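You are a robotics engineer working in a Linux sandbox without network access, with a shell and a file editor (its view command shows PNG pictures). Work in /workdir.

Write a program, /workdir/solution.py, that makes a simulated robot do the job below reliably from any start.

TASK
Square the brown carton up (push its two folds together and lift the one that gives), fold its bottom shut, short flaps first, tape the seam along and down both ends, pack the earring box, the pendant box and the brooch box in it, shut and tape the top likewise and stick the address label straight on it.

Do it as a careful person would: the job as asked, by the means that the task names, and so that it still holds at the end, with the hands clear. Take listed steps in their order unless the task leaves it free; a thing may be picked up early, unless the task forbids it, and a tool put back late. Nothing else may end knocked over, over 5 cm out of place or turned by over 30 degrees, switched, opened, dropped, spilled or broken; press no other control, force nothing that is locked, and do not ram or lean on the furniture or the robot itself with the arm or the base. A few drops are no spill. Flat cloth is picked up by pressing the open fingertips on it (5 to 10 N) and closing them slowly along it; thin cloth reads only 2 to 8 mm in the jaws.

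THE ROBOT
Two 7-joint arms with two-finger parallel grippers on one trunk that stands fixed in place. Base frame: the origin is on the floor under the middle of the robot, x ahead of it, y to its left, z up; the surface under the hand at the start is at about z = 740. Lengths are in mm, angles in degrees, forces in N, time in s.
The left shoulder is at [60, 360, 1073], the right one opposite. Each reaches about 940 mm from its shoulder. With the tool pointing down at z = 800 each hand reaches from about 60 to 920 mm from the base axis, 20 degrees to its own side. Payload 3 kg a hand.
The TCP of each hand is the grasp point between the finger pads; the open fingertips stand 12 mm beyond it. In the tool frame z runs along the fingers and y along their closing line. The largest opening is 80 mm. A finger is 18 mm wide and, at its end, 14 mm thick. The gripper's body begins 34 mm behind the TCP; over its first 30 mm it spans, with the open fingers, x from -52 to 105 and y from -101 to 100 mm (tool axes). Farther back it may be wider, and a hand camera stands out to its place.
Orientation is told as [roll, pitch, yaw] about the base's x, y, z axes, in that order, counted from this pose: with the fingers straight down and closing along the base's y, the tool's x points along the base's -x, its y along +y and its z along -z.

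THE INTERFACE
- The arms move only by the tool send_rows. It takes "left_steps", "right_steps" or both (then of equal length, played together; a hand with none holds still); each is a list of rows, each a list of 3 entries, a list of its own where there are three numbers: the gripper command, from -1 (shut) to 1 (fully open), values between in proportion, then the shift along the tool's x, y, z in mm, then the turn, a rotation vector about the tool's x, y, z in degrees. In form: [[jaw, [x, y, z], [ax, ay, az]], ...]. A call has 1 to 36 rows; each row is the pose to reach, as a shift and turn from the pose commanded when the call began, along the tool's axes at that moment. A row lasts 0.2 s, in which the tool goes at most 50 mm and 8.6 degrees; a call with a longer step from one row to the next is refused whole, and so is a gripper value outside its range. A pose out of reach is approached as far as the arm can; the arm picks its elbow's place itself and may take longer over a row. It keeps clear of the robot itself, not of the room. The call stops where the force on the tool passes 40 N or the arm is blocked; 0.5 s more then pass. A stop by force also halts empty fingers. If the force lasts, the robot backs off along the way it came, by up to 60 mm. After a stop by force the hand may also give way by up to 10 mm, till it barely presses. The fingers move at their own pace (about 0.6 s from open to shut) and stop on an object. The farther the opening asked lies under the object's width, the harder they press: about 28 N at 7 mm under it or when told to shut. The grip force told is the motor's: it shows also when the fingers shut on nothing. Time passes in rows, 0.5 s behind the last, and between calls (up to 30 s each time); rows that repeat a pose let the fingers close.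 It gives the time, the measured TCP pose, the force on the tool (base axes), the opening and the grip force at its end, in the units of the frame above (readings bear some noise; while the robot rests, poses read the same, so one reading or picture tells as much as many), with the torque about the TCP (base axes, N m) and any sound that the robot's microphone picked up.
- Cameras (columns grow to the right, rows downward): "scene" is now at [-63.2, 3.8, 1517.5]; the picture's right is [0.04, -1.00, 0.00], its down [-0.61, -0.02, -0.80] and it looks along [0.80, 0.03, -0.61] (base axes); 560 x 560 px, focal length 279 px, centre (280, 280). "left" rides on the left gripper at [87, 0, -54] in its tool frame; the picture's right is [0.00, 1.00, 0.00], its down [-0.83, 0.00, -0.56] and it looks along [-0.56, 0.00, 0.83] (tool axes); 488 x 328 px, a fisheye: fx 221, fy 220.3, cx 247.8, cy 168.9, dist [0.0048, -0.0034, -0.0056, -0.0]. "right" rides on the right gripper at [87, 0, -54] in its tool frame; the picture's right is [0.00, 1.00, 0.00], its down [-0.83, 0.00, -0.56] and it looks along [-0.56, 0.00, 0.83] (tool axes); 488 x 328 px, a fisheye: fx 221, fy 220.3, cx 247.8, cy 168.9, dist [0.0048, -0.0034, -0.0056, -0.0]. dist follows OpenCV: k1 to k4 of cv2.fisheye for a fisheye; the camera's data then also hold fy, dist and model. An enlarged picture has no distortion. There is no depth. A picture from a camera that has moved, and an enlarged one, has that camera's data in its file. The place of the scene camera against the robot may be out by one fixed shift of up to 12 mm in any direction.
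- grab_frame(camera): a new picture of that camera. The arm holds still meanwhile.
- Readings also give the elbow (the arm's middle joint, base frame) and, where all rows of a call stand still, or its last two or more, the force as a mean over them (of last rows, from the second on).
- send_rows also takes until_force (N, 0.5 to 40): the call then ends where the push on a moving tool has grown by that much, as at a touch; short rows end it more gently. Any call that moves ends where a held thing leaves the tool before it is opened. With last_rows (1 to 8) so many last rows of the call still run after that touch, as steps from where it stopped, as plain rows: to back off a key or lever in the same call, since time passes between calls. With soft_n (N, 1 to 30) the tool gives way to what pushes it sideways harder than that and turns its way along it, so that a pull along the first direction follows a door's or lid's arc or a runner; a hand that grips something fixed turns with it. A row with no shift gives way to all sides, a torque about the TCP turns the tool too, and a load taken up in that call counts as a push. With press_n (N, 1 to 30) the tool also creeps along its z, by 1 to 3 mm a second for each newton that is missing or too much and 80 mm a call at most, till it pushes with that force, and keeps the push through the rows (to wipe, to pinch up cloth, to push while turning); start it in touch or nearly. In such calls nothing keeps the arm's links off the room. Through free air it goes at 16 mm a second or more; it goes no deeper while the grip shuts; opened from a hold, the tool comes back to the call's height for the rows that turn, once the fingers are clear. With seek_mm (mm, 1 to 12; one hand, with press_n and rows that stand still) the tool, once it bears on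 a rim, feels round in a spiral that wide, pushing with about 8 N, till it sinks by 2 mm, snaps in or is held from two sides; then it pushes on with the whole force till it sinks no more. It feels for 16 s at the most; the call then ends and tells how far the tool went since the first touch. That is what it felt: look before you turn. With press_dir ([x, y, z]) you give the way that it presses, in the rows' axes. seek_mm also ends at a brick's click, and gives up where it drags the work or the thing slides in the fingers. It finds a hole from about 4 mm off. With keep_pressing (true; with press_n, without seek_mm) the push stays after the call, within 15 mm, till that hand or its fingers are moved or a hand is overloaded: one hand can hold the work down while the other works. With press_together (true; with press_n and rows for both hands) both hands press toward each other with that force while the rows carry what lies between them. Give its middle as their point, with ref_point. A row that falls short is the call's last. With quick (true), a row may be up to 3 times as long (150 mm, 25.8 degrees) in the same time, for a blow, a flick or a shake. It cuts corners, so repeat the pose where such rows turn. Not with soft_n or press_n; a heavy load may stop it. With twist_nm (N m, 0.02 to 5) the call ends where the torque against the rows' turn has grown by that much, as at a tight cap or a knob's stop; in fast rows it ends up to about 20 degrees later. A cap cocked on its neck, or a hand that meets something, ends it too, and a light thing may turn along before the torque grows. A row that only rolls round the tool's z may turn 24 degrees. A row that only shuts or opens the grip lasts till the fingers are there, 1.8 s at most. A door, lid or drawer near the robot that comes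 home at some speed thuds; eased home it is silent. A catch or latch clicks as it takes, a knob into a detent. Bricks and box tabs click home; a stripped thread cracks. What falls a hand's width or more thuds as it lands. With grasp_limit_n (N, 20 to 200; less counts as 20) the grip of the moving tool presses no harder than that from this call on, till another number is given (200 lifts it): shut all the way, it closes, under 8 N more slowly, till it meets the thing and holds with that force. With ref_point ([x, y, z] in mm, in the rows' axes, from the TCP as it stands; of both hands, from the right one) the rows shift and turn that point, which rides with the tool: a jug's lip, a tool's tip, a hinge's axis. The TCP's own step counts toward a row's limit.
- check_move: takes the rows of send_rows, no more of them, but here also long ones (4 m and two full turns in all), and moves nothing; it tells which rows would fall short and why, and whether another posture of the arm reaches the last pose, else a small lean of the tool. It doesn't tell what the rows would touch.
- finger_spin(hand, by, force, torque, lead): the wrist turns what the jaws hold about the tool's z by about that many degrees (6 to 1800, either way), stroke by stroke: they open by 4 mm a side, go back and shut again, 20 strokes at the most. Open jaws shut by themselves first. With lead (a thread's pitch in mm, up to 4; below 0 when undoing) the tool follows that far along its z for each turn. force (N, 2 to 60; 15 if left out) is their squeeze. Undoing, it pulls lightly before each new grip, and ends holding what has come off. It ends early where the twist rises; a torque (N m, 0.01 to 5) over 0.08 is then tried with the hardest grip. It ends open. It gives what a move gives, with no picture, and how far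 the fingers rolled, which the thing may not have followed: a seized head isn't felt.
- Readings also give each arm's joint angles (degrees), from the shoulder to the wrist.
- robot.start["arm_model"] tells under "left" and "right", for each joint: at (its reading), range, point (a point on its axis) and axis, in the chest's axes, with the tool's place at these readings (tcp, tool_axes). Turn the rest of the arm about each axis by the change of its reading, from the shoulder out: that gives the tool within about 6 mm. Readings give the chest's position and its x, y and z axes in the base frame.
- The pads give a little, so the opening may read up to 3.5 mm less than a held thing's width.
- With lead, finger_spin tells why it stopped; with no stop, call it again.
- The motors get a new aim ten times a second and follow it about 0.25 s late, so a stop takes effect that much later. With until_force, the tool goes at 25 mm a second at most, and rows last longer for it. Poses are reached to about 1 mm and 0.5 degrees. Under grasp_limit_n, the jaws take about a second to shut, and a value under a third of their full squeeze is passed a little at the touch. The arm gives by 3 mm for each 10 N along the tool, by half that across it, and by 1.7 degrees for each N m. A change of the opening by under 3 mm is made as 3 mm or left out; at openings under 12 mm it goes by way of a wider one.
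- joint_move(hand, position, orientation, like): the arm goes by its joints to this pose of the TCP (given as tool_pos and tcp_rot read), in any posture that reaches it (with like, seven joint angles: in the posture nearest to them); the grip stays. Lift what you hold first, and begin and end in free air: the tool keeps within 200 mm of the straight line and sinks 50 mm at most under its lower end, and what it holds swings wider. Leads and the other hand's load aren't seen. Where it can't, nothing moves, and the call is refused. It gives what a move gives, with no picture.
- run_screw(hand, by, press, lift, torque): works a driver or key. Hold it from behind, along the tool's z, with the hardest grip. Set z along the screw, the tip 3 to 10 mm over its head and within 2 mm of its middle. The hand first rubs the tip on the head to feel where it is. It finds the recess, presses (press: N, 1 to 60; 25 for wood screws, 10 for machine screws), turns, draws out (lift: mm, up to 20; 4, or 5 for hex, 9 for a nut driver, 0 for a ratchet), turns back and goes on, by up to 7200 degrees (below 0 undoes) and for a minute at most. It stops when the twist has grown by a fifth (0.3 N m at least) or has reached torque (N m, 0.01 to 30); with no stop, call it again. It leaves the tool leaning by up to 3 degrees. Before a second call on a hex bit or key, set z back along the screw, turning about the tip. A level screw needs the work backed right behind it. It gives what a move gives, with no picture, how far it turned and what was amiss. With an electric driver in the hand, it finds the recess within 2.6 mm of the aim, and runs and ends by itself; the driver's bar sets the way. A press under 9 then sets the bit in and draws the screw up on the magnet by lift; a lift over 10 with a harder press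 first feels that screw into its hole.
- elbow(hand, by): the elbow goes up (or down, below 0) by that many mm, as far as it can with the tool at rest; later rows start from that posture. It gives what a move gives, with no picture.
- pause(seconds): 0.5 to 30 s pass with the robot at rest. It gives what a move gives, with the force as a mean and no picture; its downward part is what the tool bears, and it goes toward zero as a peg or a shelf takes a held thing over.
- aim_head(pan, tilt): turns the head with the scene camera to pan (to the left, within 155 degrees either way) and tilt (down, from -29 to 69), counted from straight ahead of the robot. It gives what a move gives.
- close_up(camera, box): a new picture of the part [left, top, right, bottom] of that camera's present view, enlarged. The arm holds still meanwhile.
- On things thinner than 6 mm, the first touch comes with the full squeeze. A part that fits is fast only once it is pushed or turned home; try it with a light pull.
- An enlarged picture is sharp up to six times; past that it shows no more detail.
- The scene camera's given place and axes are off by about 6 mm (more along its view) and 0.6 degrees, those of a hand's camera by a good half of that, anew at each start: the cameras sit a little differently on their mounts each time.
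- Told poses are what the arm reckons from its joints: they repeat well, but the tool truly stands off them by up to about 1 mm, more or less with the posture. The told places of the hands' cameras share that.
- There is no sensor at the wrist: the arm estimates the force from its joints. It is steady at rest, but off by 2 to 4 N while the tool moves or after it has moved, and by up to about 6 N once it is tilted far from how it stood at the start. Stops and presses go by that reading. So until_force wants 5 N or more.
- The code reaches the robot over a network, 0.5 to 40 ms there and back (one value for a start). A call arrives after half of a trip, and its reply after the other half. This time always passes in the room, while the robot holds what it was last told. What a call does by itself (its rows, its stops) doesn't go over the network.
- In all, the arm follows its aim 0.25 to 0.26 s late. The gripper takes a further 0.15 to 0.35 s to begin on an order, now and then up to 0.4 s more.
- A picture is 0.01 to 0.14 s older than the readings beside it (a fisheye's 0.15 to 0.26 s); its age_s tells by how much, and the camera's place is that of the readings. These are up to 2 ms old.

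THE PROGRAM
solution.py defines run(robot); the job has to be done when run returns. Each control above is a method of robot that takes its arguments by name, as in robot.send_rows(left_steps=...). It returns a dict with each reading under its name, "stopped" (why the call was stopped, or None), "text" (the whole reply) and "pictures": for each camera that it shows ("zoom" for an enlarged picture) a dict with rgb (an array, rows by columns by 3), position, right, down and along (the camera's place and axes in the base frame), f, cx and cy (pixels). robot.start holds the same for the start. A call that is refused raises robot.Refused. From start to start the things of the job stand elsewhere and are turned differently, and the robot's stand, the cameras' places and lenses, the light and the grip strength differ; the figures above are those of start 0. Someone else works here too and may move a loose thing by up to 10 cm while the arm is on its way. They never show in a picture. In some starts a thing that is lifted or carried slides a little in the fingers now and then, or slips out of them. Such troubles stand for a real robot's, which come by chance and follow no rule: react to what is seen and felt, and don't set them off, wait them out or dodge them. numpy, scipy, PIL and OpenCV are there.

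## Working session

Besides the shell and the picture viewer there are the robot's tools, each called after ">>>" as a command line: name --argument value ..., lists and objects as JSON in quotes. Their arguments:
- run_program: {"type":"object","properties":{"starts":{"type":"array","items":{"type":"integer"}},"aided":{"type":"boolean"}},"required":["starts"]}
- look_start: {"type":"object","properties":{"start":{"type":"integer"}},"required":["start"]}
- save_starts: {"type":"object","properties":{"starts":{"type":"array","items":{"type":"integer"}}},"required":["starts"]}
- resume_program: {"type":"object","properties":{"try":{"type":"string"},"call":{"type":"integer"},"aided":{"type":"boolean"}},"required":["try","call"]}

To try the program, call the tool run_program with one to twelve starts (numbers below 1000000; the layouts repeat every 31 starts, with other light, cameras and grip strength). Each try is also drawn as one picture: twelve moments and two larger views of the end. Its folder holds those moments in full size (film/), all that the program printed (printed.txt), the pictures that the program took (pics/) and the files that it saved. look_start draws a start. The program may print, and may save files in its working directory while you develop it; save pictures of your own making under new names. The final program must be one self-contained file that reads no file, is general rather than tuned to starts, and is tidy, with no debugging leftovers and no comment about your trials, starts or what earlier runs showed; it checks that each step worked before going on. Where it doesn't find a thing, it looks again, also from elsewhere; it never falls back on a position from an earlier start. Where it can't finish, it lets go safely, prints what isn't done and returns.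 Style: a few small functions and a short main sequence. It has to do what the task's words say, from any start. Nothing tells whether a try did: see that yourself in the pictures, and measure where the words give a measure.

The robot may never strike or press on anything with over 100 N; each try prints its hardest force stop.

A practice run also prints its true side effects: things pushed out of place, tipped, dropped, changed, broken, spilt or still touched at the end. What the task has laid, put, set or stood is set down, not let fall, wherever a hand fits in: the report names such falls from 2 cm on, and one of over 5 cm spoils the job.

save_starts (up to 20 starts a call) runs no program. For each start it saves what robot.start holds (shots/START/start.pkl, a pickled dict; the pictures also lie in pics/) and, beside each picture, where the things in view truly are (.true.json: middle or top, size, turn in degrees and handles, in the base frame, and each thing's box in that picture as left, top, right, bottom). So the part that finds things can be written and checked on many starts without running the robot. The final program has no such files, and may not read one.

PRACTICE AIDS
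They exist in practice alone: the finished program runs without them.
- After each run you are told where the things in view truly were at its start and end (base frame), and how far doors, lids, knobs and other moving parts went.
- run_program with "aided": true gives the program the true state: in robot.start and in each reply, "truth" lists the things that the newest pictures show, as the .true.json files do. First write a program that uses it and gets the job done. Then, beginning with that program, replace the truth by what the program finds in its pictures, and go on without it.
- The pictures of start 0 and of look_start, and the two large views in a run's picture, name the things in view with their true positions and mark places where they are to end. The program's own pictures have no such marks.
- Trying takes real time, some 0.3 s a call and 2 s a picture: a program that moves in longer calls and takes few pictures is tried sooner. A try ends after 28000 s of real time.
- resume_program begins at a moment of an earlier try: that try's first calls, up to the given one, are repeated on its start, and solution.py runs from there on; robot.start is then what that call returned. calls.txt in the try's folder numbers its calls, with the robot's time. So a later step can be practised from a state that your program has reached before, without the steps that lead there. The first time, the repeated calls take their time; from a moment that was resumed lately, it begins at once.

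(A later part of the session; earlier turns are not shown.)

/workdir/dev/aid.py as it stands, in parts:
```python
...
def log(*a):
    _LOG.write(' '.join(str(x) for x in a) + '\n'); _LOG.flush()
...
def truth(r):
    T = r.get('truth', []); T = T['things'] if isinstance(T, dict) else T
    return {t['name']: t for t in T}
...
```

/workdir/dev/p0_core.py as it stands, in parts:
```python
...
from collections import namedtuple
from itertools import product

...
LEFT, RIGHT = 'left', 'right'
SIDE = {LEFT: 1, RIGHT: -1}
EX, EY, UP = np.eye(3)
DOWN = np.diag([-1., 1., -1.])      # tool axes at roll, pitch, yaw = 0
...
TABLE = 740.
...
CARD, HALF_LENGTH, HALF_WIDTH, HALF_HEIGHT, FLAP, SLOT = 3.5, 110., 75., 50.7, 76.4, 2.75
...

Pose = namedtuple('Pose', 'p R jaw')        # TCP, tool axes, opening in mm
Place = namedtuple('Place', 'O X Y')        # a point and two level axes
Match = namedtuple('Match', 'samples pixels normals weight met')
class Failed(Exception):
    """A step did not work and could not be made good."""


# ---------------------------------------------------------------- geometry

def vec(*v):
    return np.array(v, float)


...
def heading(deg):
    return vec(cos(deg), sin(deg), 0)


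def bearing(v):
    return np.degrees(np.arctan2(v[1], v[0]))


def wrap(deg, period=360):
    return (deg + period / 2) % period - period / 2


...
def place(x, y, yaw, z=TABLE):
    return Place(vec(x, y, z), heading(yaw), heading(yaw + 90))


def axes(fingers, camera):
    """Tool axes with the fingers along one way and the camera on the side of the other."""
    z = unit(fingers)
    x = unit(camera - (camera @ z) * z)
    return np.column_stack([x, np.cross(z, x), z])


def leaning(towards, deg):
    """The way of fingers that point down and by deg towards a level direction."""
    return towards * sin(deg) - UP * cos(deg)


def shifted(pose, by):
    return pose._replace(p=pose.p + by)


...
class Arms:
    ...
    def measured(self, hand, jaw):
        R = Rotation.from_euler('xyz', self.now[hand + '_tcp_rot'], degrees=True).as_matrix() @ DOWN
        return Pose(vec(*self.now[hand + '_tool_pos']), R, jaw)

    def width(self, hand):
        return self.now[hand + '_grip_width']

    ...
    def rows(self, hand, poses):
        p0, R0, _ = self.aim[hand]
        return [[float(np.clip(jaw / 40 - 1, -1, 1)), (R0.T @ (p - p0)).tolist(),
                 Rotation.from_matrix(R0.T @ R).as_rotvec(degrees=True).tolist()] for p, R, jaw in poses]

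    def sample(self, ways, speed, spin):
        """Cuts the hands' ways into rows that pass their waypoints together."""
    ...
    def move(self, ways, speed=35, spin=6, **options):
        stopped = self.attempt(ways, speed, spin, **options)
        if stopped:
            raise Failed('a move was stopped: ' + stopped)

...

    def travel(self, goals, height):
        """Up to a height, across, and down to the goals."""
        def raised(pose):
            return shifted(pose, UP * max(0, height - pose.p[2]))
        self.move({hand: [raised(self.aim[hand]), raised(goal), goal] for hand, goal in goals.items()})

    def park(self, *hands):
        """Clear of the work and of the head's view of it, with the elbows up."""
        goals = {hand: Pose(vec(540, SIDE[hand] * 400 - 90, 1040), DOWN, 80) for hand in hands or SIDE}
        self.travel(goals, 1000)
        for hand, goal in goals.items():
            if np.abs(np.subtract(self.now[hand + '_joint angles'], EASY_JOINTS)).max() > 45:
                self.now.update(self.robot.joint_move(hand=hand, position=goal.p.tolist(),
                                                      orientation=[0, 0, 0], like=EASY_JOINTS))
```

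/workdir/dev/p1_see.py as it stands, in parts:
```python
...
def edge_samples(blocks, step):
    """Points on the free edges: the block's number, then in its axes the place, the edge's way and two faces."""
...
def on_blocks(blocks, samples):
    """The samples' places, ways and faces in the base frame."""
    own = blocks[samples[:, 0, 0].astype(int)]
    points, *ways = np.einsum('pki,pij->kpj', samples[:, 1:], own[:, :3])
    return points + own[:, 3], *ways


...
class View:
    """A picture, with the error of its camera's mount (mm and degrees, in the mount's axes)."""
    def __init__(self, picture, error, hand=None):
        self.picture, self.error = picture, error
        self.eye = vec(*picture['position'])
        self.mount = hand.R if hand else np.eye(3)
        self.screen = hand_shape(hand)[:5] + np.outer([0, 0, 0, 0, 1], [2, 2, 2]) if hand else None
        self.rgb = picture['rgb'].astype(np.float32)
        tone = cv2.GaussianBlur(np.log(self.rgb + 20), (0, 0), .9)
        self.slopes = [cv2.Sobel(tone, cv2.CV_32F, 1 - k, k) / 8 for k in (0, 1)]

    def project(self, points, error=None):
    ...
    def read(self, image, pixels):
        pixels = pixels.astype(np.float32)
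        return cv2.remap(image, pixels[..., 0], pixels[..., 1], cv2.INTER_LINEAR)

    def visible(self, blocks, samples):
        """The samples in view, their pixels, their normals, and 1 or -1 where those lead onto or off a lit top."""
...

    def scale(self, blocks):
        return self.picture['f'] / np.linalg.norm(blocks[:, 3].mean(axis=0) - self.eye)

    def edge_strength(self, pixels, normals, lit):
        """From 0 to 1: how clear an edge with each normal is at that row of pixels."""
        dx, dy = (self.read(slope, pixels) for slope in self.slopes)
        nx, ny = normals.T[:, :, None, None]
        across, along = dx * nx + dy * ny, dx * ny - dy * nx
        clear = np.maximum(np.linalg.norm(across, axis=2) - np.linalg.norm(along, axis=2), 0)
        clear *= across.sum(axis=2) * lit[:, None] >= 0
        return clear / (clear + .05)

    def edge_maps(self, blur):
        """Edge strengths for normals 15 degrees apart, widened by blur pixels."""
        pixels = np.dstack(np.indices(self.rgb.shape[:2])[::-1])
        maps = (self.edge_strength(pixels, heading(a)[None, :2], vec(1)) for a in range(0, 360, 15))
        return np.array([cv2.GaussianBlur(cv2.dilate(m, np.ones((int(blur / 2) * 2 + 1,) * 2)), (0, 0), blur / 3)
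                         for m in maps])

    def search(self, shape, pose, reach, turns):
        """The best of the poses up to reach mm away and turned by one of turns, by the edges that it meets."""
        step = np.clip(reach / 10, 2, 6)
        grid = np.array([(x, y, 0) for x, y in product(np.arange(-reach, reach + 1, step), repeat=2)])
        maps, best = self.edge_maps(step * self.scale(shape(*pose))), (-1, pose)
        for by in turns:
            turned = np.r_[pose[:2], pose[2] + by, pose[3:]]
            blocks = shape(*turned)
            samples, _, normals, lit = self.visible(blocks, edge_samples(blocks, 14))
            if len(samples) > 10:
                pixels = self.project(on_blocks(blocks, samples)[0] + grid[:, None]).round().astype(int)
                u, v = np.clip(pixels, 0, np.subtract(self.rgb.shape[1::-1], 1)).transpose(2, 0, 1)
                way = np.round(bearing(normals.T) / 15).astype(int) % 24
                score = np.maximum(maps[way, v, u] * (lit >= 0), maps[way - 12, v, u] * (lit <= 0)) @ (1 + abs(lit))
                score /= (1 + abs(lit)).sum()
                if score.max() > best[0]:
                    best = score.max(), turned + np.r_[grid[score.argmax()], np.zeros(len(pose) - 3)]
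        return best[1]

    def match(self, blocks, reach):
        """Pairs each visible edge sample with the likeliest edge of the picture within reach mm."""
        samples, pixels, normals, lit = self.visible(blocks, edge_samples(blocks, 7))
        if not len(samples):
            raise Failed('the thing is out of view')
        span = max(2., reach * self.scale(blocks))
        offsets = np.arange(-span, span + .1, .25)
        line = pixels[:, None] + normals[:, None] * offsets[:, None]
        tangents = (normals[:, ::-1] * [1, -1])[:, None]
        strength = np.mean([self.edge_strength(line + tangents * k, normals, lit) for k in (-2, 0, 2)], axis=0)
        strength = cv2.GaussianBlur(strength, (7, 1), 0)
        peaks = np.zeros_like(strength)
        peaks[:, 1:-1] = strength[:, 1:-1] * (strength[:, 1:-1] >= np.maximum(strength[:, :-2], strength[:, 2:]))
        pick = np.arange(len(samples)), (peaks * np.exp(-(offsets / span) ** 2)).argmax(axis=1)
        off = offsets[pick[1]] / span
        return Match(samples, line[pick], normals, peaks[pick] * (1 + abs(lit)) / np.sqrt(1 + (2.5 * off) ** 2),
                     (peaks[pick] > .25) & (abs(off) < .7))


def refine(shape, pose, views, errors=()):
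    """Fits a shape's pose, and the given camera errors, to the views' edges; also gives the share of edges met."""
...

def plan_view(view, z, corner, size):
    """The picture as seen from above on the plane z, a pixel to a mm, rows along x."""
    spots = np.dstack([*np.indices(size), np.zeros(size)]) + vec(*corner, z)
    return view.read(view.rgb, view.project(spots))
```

View /workdir/m.png

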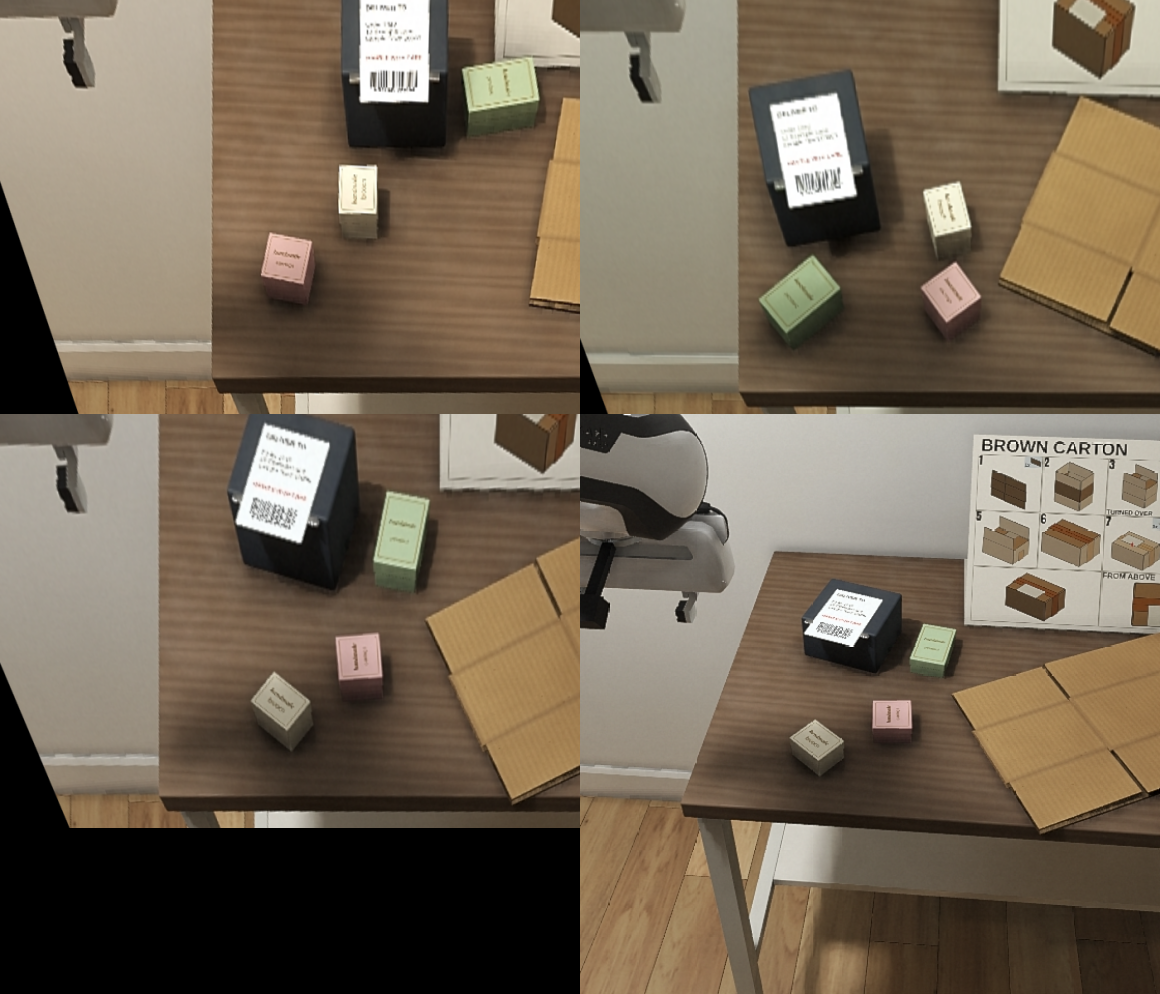

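```bash
cd /workdir; python3 - <<'E'
s=open('dev/p1_see.py').read()
a=s.index("    def scale(self"); b=s.index("    def edge_strength")
s=s[:a]+'''    def scale(self, point):
        """Pixels to a mm at that point."""
        return self.picture['f'] / np.linalg.norm(point - self.eye)

    def colours(self, points):
        return self.read(self.rgb, self.project(points))

    def plan(self, z, corner, size):
        """The picture as seen from above on the plane z, a pixel to a mm, rows along x."""
        return self.colours(np.dstack([*np.indices(size), np.zeros(size)]) + vec(*corner, z))

'''+s[b:]
a=s.index("    def edge_maps"); b=s.index("    def match(")
s=s[:a]+'''    def edge_maps(self, blur):
        """Edge strengths for normals 15 degrees apart, widened by blur pixels."""
        if blur not in self.maps:
            pixels = np.dstack(np.indices(self.rgb.shape[:2])[::-1])
            maps = (self.edge_strength(pixels, heading(a)[None, :2], vec(1)) for a in range(0, 360, 15))
            self.maps[blur] = np.array([cv2.GaussianBlur(cv2.dilate(m, np.ones((blur,) * 2)), (0, 0), blur / 3)
                                        for m in maps])
        return self.maps[blur]

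    def search(self, shape, pose, reach, index=2, changes=(0,)):
        """The pose that meets most edges, up to reach mm away and with one of its numbers changed."""
        step = np.clip(reach / 10, 2, 6)
        grid = np.array([(x, y, 0) for x, y in product(np.arange(-reach, reach + 1, step), repeat=2)])
        maps, best = self.edge_maps(int(step * self.scale(vec(*pose[:2], TABLE)) / 2) * 2 + 1), (-np.inf, pose)
        for change in changes:
            tried = pose + np.eye(len(pose))[index] * change
            blocks = shape(*tried)
            samples, _, normals, lit = self.visible(blocks, edge_samples(blocks, 14))
            pixels = self.project(on_blocks(blocks, samples)[0] + grid[:, None]).round().astype(int)
            u, v = np.clip(pixels, 0, np.subtract(self.rgb.shape[1::-1], 1)).transpose(2, 0, 1)
            way = np.round(bearing(normals.T) / 15).astype(int) % 24
            strength = np.maximum(maps[way, v, u] * (lit >= 0), maps[way - 12, v, u] * (lit <= 0))
            score = (strength - .3) @ (1 + abs(lit))
            if score.max() > best[0]:
                best = score.max(), np.r_[tried[:2] + grid[score.argmax(), :2], tried[2:]]
        return best[1]

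'''+s[b:]
s=s.replace("self.scale(blocks))","self.scale(blocks[0, 3]))")
s=s.replace("        self.picture, self.error = picture, error\n","        self.picture, self.error, self.maps = picture, error, {}\n")
s=s.replace("""        if not len(samples):
            raise Failed('the thing is out of view')
""","""        if not len(samples):
            return Match(samples, pixels, normals, lit, lit)
""")
s=s[:s.index("def plan_view")]+'''def tint(rgb):
    """Red over green and green over blue, which shade does not change."""
    return -np.diff(np.log(rgb + 2), axis=-1)


def peaks(image, count):
    """The highest places of an image, at least 30 pixels apart."""
    image = image.copy()
    for _ in range(count):
        peak = np.unravel_index(image.argmax(), image.shape)
        yield np.array(peak, float)
        cv2.circle(image, (int(peak[1]), int(peak[0])), 30, -9, -1)


# ------------------------------------------------------------------ seeing

class Eyes:
    """Finds things with the three cameras. The arms are parked when a search begins."""

    def __init__(self, arms):
        self.arms, self.robot = arms, arms.robot
        self.errors = {camera: np.zeros(6) for camera in ('scene', LEFT, RIGHT)}
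        self.wide = View(self.robot.start['pictures']['scene'], self.errors['scene'])

    def head(self, point, radius):
        half = radius * self.wide.scale(point)
        middle = np.clip(self.wide.project(point), half, len(self.wide.rgb) - half - 1)
        box = np.r_[middle - half, middle + half].round().astype(int).tolist()
        return keep(self, 'scene', View(self.robot.close_up(camera='scene', box=box)['pictures']['zoom'], self.errors['scene']))

    def hand(self, hand):
        self.arms.now.update(self.robot.pause(seconds=.5))
        picture = self.robot.grab_frame(camera=hand)['pictures'][hand]
        return keep(self, hand, View(picture, self.errors[hand], self.arms.measured(hand, self.arms.width(hand))))

    def looks(self, point, radius):
        """Views of a place: from the head, then from a free hand above it."""
        yield self.head(point, radius)
        hand = LEFT if point[1] > -100 or self.arms.holding[RIGHT] else RIGHT
        for x, y in ((540, 30), (620, 150)):
            if not self.arms.holding[hand]:
                self.arms.travel({hand: Pose(vec(x, point[1] + SIDE[hand] * y, 1060), DOWN, 80)}, 1040)
                view = self.hand(hand)
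                self.arms.park(hand)
                yield view

    def calibrate(self, flat):
        """Finds the errors of the cameras' mounts from several views of the flat carton."""
        x, y, _ = flat.O + flat.X * 75
        stations = {RIGHT: [(x - 60, y, 970, 180, 0), (x, y - 80, 970, -90, 0), (x - 30, y + 60, 930, 110, 0)],
                    LEFT: [(x - 130, max(y + 130, -90), 990, 180, 15), (x - 60, max(y + 200, -70), 970, 100, 20)]}
        views = []
        for hand, stops in stations.items():
            for *p, camera, lean in stops:
                self.arms.travel({hand: Pose(vec(*p), axes(leaning(-EY, lean), heading(camera)), 80)}, 970)
                views.append(self.hand(hand))
            self.arms.park(hand)
        views.append(self.head(vec(x, y, TABLE), 270))
        for error in self.errors.values():
            error[:] = 0
        seen = [view.search(lying_shape, vec(*flat.O[:2], bearing(flat.X)), 40, 2, (-2, 0, 2)) for view in views]
        pose = np.median(seen[:-1], axis=0)
        self.errors['scene'][:2] = pose[:2] - seen[-1][:2]
        pose, share = refine(lying_shape, pose, views, self.errors.values())
        told(self, 'calibrated', pose, share); log(*[e.round(1).tolist() for e in self.errors.values()])
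        return share > .75 and np.ptp(seen[:-1], axis=0).max() < 25

    def lying(self, guess, angles):
        """The carton on its front wall and the angle of its short walls, which is near one of angles."""
        for view in self.looks(guess.O + guess.X * 60 + UP * 40, 330):
            for reach, turns in ((20, range(-4, 5, 2)), (150, range(-39, 40, 3))):
                pose = vec(*guess.O[:2], bearing(guess.X), 0)
                pose = view.search(lying_shape, view.search(lying_shape, pose, 20, 3, angles), reach, 2, turns)
                pose, share = refine(lying_shape, view.search(lying_shape, pose, 6, 3, range(-4, 5)), [view])
                told(self, 'lying', pose, share)
                if share > .6:
                    return place(*pose[:3]), pose[3]
        raise Failed('the lying carton is not to be seen')

    def standing(self, guess, flaps):
        """The standing carton and the angles of its upper flaps, which are expected near flaps."""
        shape = partial(standing_shape, guess.O[2])
        for view in self.looks(guess.O - UP * 40, 230):
            for reach, turns, swing in ((20, range(-6, 7, 2), 20), (120, range(-90, 91, 4), 90)):
                pose = view.search(shape, vec(*guess.O[:2], bearing(guess.X), *flaps), reach, 2, turns)
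                for k in range(3, 7):
                    pose = view.search(shape, pose, 0, k, [a for a in range(-swing, swing + 1, 5) if pose[k] + a < 105])
                pose, share = refine(shape, view.search(shape, pose, 6, 2, (-1, 0, 1)), [view])
                told(self, 'standing', pose, share, guess.O[2])
                if share > .55:
                    return place(*pose[:3], guess.O[2]), pose[3:]
        raise Failed('the standing carton is not to be seen')

    def table(self):
        """The y of the table's left edge, and the table's colour."""
        plan = self.head(vec(700, 200, TABLE), 380).plan(TABLE, (580, 0), (300, 520))
        tone = np.log(cv2.GaussianBlur(plan, (0, 0), 1.5) + 20)
        steps = np.median(np.linalg.norm(tone[:, 8:] - tone[:, :-8], axis=2), axis=0)[150:]
        edge = 154 + np.argmax(steps > steps.max() / 2)
        return edge, np.median(plan[:, :edge - 10], axis=(0, 1))

    def cuboid(self, view, size, top, likeness, turns):
        """The best fit of a cuboid where the colour on the plane of its top is likest, and its share of edges."""
        corner, shape = vec(500, -280), partial(cuboid_shape, size, top)
        like = likeness(cv2.GaussianBlur(view.plan(top, corner, (460, 720)), (0, 0), 1.5)).astype(np.float32)
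        like = cv2.blur(like, (int(min(size[:2]) * .7),) * 2) - cv2.blur(like, (int(max(size[:2]) * 2.4),) * 2)
        fits = [refine(shape, view.search(shape, vec(*corner + peak, 0), 20, 2, turns), [view])
                for peak in peaks(like, 3) if like[tuple(peak.astype(int))] > max(.12, like.max() / 2)]
        return max(fits, key=lambda fit: fit[1], default=(None, 0))

    def box(self, view, name, table):
        kind = BOXES[name]

        def likeness(rgb):
            off = np.linalg.norm(tint(rgb) - tint(table) - kind.tint, axis=2)
            return np.exp(-(off / .09) ** 2) * (rgb[..., 1] > 1.15 * table[1])
        pose, share = self.cuboid(view, kind.size, TABLE + kind.size[2], likeness, range(0, 180, 6))
        told(self, name, pose, share)
        return pose if share > .62 else None

    def boxes(self, names, table):
        """The x, y and yaw of each named box on the table."""
        found = {}
        for view in self.looks(vec(720, 100, TABLE), 360):
            poses = {name: self.box(view, name, table) for name in names if name not in found}
            found.update({name: pose for name, pose in poses.items() if pose is not None})
            if len(found) == len(names):
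                return found
        raise Failed('not to be seen: ' + ', '.join(name for name in names if name not in found))

    def label(self, table):
        """The label on its feeder, X pointing away from the end that overhangs."""
        def likeness(rgb):
            return rgb.min(axis=2) > 1.9 * table[1]
        for view in self.looks(vec(820, 120, FEEDER_TOP), 280):
            pose, share = self.cuboid(view, LABEL, FEEDER_TOP, likeness, range(-48, 49, 4))
            told(self, 'address label', pose, share)
            if share > .7:
                return place(*pose, FEEDER_TOP)
        raise Failed('the label is not to be seen')

    def gun(self):
        """From the right hand: the pose that takes the lying tape gun by its handle, or None."""
        view, corner, parts = self.hand(RIGHT), vec(480, -800), {}
        for part, z in (('handle', 785), ('hub', 798)):
            r, g, b = view.plan(z, corner, (540, 470)).transpose(2, 0, 1)
            red = ((r > 2.3 * g) & (r > 2 * b) & (r > 50)).astype(np.uint8)
            count, numbers = cv2.connectedComponents(cv2.morphologyEx(red, cv2.MORPH_OPEN, np.ones((5, 5))))
            for blob in sorted((np.argwhere(numbers == k) + corner for k in range(1, count)), key=len):
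                if len(blob) > 600:
                    spread, ways = np.linalg.eigh(np.cov(blob.T))
                    if (spread[1] > 5 * spread[0]) == (part == 'handle'):
                        parts[part] = vec(*blob.mean(axis=0), 0), vec(*ways[:, 1], 0)
        if len(parts) < 2:
            return None
        (middle, along), (hub, _) = parts['handle'], parts['hub']
        along *= np.sign((hub - middle) @ along)
        grip = middle + along * ((hub - middle) @ along - 77)
        told(self, 'red tape gun', np.r_[(grip + along * 38 + np.cross(UP, along) * 15.5)[:2], bearing(along)], (hub - middle) @ np.cross(UP, along))
        return Pose(grip + UP * 769, axes(-UP, -along), 52)
'''
open('dev/p1_see.py','w').write(s)

s=open('dev/p0_core.py').read()
s=s.replace("from itertools import product","from functools import partial\nfrom itertools import product")
s=s.replace("\nPose = namedtuple",'''LABEL, FEEDER_TOP = (114, 76, .4), 815.
PACKING_PLACE = 595, -95
PACKING_TILT = 23

# A box: its size, its tint against the table and how it is packed: how far behind its middle it is
# held, at the far (1) or near (-1) wall, its middle's distance from the seam and the height it stands on.
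Box = namedtuple('Box', 'size tint offset side along floor')
BOXES = {'earring box': Box((52, 52, 30), (-.01, -.2), 21, 1, 51, TABLE + CARD),
         'pendant box': Box((85, 52, 28), (-.29, -.02), 21, -1, 34.5, TABLE + CARD),
         'brooch box': Box((56, 45, 32), (-.17, -.13), 0, -1, 26, TABLE + CARD + 28)}

Pose = namedtuple''',1)
s=s.replace('''    """A step did not work and could not be made good."""
''','''    """A step did not work and could not be made good."""


class Stopped(Failed):
    """A move or a grip went wrong; the step may be tried again."""
''')
s=s.replace("raise Failed('a move was stopped: ' + stopped)","raise Stopped('a move was stopped: ' + stopped)")
a=s.index("    def travel(self"); b=s.index("    def park(")
s=s[:a]+'''    def route(self, hand, goal, height):
        """Up to a height, across, and down to the goal."""
        return [shifted(pose, UP * max(0, height - pose.p[2])) for pose in (self.aim[hand], goal)] + [goal]

    def travel(self, goals, height):
        self.move({hand: self.route(hand, goal, height) for hand, goal in goals.items()})

    def reaches(self, hand, way):
        path = self.sample({hand: way}, 70, 16)[hand]
        path = path[::-int(np.ceil(len(path) / 36))][::-1]
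        return 'every row is in reach' in self.robot.check_move(**{hand + '_steps': self.rows(hand, path)})['text']

'''+s[b:]
open('dev/p0_core.py','w').write(s)
E
cat >> dev/aid.py <<'E'
_KEPT = []
def keep(eyes, camera, view):
    _KEPT.append(dict(n=eyes.robot.n, camera=camera, picture=view.picture, error=view.error.copy(), hand=None if camera == 'scene' else tuple(eyes.arms.measured(camera, eyes.arms.width(camera))), truth=truth(eyes.robot.last), told=[]))
    return view
def dump():
    pickle.dump(_KEPT, open('views.pkl', 'wb'))
def told(eyes, what, pose, share, rim=None):
    T = _KEPT[-1]['truth']; err = ''
    _KEPT[-1]['told'].append((what, pose, share, rim))
    if pose is None: return log('   see', what, 'none')
    t = T.get(what) or (T.get('brown carton') if what in ('lying', 'standing', 'calibrated') else None)
    if t:
        c = vec(*t['centre'][:2]); yaw = t['yaw'] + 90 * (what in ('pendant box', 'address label'))
        if what == 'standing':
            n = heading(t['yaw'] + 90)[:2]; c = c + n * 76.75 * np.sign((pose[:2] - c) @ n)
        err = 'err %s' % np.r_[pose[:2] - c, wrap(pose[2] - yaw, 90 if 'ear' in what else 180)]
    log('   see #%d' % eyes.robot.n, _KEPT[-1]['camera'][0], what, pose.round().astype(int), '%.2f' % share, err)
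E
cat > dev/stub.py <<'E'
E
```

```text
(no output)
```

```bash
cd /workdir; ls; ls dev; cat mp.sh last.sh; cat dev/p0_core.py
```

```text
all.png
dev
last.sh
log.txt
m.png
m1.png
mk.sh
mont.py
mp.sh
pics
runs
shots
solution.py
start0
summ.py
z.sh
aid.py
base.py
e1.py
e10.py
e11.py
e12.py
e13.py
e14.py
e15.py
e16.py
e17.py
e18.py
e19.py
e2.py
e20.py
e3.py
e4.py
e5.py
e6.py
e7.py
e8.py
e9.py
flaps.py
gun.py
k1.py
kin.py
log.txt
m1.py
m2.py
m3.py
m4.py
p0_core.py
p1_see.py
p2_do.py
stub.py
t1.py
t2.py
t3.py
tools.py
v1.py
vis0.py
vt.py
#!/bin/bash
cd /workdir/dev; cat p0_core.py p1_see.py p2_do.py aid.py stub.py "$@" > /workdir/solution.py
#!/bin/bash
d=$(ls -d /workdir/runs/*/ | tail -1); echo $d; cat $d/log.txt | tail -${1:-60}; cat $d/printed.txt | tail -15
import re
from collections import namedtuple
from functools import partial
from itertools import product

import cv2
import numpy as np
from scipy.optimize import least_squares
from scipy.spatial.transform import Rotation

LEFT, RIGHT = 'left', 'right'
SIDE = {LEFT: 1, RIGHT: -1}
EX, EY, UP = np.eye(3)
DOWN = np.diag([-1., 1., -1.])      # tool axes at roll, pitch, yaw = 0
EASY_JOINTS = [0, 0, 0, 130, 0, 50, 0]
TABLE = 740.

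# The carton, by its inner faces, on which its creases lie.
CARD, HALF_LENGTH, HALF_WIDTH, HALF_HEIGHT, FLAP, SLOT = 3.5, 110., 75., 50.7, 76.4, 2.75
RIM_BOTTOM_UP, RIM_UPRIGHT = 917., 843.3    # height of the upper long creases
LABEL, FEEDER_TOP = (114, 76, .4), 815.
PACKING_PLACE = 595, -95
PACKING_TILT = 23

# A box: its size, its tint against the table and how it is packed: how far behind its middle it is
# held, at the far (1) or near (-1) wall, its middle's distance from the seam and the height it stands on.
Box = namedtuple('Box', 'size tint offset side along floor')
BOXES = {'earring box': Box((52, 52, 30), (-.01, -.2), 21, 1, 51, TABLE + CARD),
         'pendant box': Box((85, 52, 28), (-.29, -.02), 21, -1, 34.5, TABLE + CARD),
         'brooch box': Box((56, 45, 32), (-.17, -.13), 0, -1, 26, TABLE + CARD + 28)}

Pose = namedtuple('Pose', 'p R jaw')        # TCP, tool axes, opening in mm
Place = namedtuple('Place', 'O X Y')        # a point and two level axes
Match = namedtuple('Match', 'samples pixels normals weight met')


class Failed(Exception):
    """A step did not work and could not be made good."""


class Stopped(Failed):
    """A move or a grip went wrong; the step may be tried again."""


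# ---------------------------------------------------------------- geometry

def vec(*v):
    return np.array(v, float)


def sin(deg):
    return np.sin(np.radians(deg))


def cos(deg):
    return np.cos(np.radians(deg))


def unit(v):
    return np.asarray(v, float) / np.linalg.norm(v)


def heading(deg):
    return vec(cos(deg), sin(deg), 0)


def bearing(v):
    return np.degrees(np.arctan2(v[1], v[0]))


def wrap(deg, period=360):
    return (deg + period / 2) % period - period / 2


def turn(axis, deg):
    return Rotation.from_rotvec(unit(axis) * deg, degrees=True).as_matrix()


def place(x, y, yaw, z=TABLE):
    return Place(vec(x, y, z), heading(yaw), heading(yaw + 90))


def axes(fingers, camera):
    """Tool axes with the fingers along one way and the camera on the side of the other."""
    z = unit(fingers)
    x = unit(camera - (camera @ z) * z)
    return np.column_stack([x, np.cross(z, x), z])


def leaning(towards, deg):
    """The way of fingers that point down and by deg towards a level direction."""
    return towards * sin(deg) - UP * cos(deg)


def shifted(pose, by):
    return pose._replace(p=pose.p + by)


def swing_and_twist(hand, R):
    """Lean of the tool and bearing of its camera, counted the way round that the wrist can go."""
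    axis = np.cross(-UP, R[:, 2])
    swing = axis / (np.linalg.norm(axis) + 1e-9) * np.degrees(np.arccos(np.clip(-R[2, 2], -1, 1)))
    twist = bearing(Rotation.from_rotvec(-swing, degrees=True).apply(R[:, 0]))
    return np.r_[swing, SIDE[hand] * ((SIDE[hand] * twist + 60) % 360 - 60)]


def between(hand, a, b, k):
    s = swing_and_twist(hand, a.R) * (1 - k) + swing_and_twist(hand, b.R) * k
    R = Rotation.from_rotvec(s[:3], degrees=True).as_matrix() @ axes(-UP, heading(s[3]))
    return Pose(a.p + (b.p - a.p) * k, R, a.jaw + (b.jaw - a.jaw) * k)


# -------------------------------------------------------------------- arms

class Arms:
    """Moves the hands through poses given in the base frame."""

    def __init__(self, robot):
        self.robot = robot
        self.now = dict(robot.start)
        self.aim = {hand: self.measured(hand, self.width(hand)) for hand in SIDE}
        self.holding = dict.fromkeys(SIDE, False)
        self.heard = ''

    def measured(self, hand, jaw):
        R = Rotation.from_euler('xyz', self.now[hand + '_tcp_rot'], degrees=True).as_matrix() @ DOWN
        return Pose(vec(*self.now[hand + '_tool_pos']), R, jaw)

    def width(self, hand):
        return self.now[hand + '_grip_width']

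    def force(self, hand):
        return vec(*self.now[hand + '_contact_force'])

    def rows(self, hand, poses):
        p0, R0, _ = self.aim[hand]
        return [[float(np.clip(jaw / 40 - 1, -1, 1)), (R0.T @ (p - p0)).tolist(),
                 Rotation.from_matrix(R0.T @ R).as_rotvec(degrees=True).tolist()] for p, R, jaw in poses]

    def sample(self, ways, speed, spin):
        """Cuts the hands' ways into rows that pass their waypoints together."""
        last, paths = dict(self.aim), {hand: [] for hand in ways}
        for i in range(max(map(len, ways.values()))):
            goal = {hand: way[min(i, len(way) - 1)] for hand, way in ways.items()}
            need = max(max(np.linalg.norm(goal[h].p - last[h].p) / speed,
                           np.linalg.norm(swing_and_twist(h, goal[h].R) - swing_and_twist(h, last[h].R)) / spin,
                           abs(goal[h].jaw - last[h].jaw) / 25) for h in ways)
            n = max(1, int(np.ceil(need - 1e-6)))
            for hand in ways:
                paths[hand] += [between(hand, last[hand], goal[hand], k / n) for k in range(1, n + 1)]
            last = goal
        return paths

    def attempt(self, ways, speed=35, spin=6, **options):
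        """Takes each hand through its poses (mm and degrees a row); returns why it stopped, or None."""
        ways = {hand: [way] if isinstance(way, Pose) else list(way) for hand, way in ways.items()}
        paths = self.sample(ways, speed, spin)
        while any(paths.values()):
            part = {hand: path[:36] for hand, path in paths.items()}
            reply = self.robot.send_rows(**{h + '_steps': self.rows(h, p) for h, p in part.items()}, **options)
            self.now.update(reply)
            lines = reply['text'].split('\n')
            self.heard += ' '.join(line for line in lines if 'heard' in line)
            stopped = reply['stopped'] or next((line for line in lines if 'out of reach' in line), None)
            for hand, path in part.items():
                self.aim[hand] = self.measured(hand, path[-1].jaw) if stopped else path[-1]
            done = 36
            if stopped:
                # Card that slides out from between parted fingers was never held: go on.
                parted = re.search(r'row (\d+) \((left|right) hand\): the held thing left', stopped)
                if not parted or self.holding[parted[2]]:
                    return stopped
                done = int(parted[1]) - 1
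            paths = {hand: path[done:] for hand, path in paths.items()}
        return None

    def move(self, ways, speed=35, spin=6, **options):
        stopped = self.attempt(ways, speed, spin, **options)
        if stopped:
            raise Stopped('a move was stopped: ' + stopped)

    def shift(self, hand, by, speed=20):
        self.move({hand: shifted(self.aim[hand], by)}, speed)

    def grip(self, hand, jaw):
        """Sets the opening and returns what it reads then."""
        self.aim[hand] = self.aim[hand]._replace(jaw=jaw)
        self.holding[hand] = False
        self.attempt({hand: [self.aim[hand]] * 4})
        self.holding[hand] = self.now[hand + '_gripper_force'] > 3
        return self.width(hand)

    def route(self, hand, goal, height):
        """Up to a height, across, and down to the goal."""
        return [shifted(pose, UP * max(0, height - pose.p[2])) for pose in (self.aim[hand], goal)] + [goal]

    def travel(self, goals, height):
        self.move({hand: self.route(hand, goal, height) for hand, goal in goals.items()})

    def reaches(self, hand, way):
        path = self.sample({hand: way}, 70, 16)[hand]
        path = path[::-int(np.ceil(len(path) / 36))][::-1]
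        return 'every row is in reach' in self.robot.check_move(**{hand + '_steps': self.rows(hand, path)})['text']

    def park(self, *hands):
        """Clear of the work and of the head's view of it, with the elbows up."""
        goals = {hand: Pose(vec(540, SIDE[hand] * 400 - 90, 1040), DOWN, 80) for hand in hands or SIDE}
        self.travel(goals, 1000)
        for hand, goal in goals.items():
            if np.abs(np.subtract(self.now[hand + '_joint angles'], EASY_JOINTS)).max() > 45:
                self.now.update(self.robot.joint_move(hand=hand, position=goal.p.tolist(),
                                                      orientation=[0, 0, 0], like=EASY_JOINTS))
```

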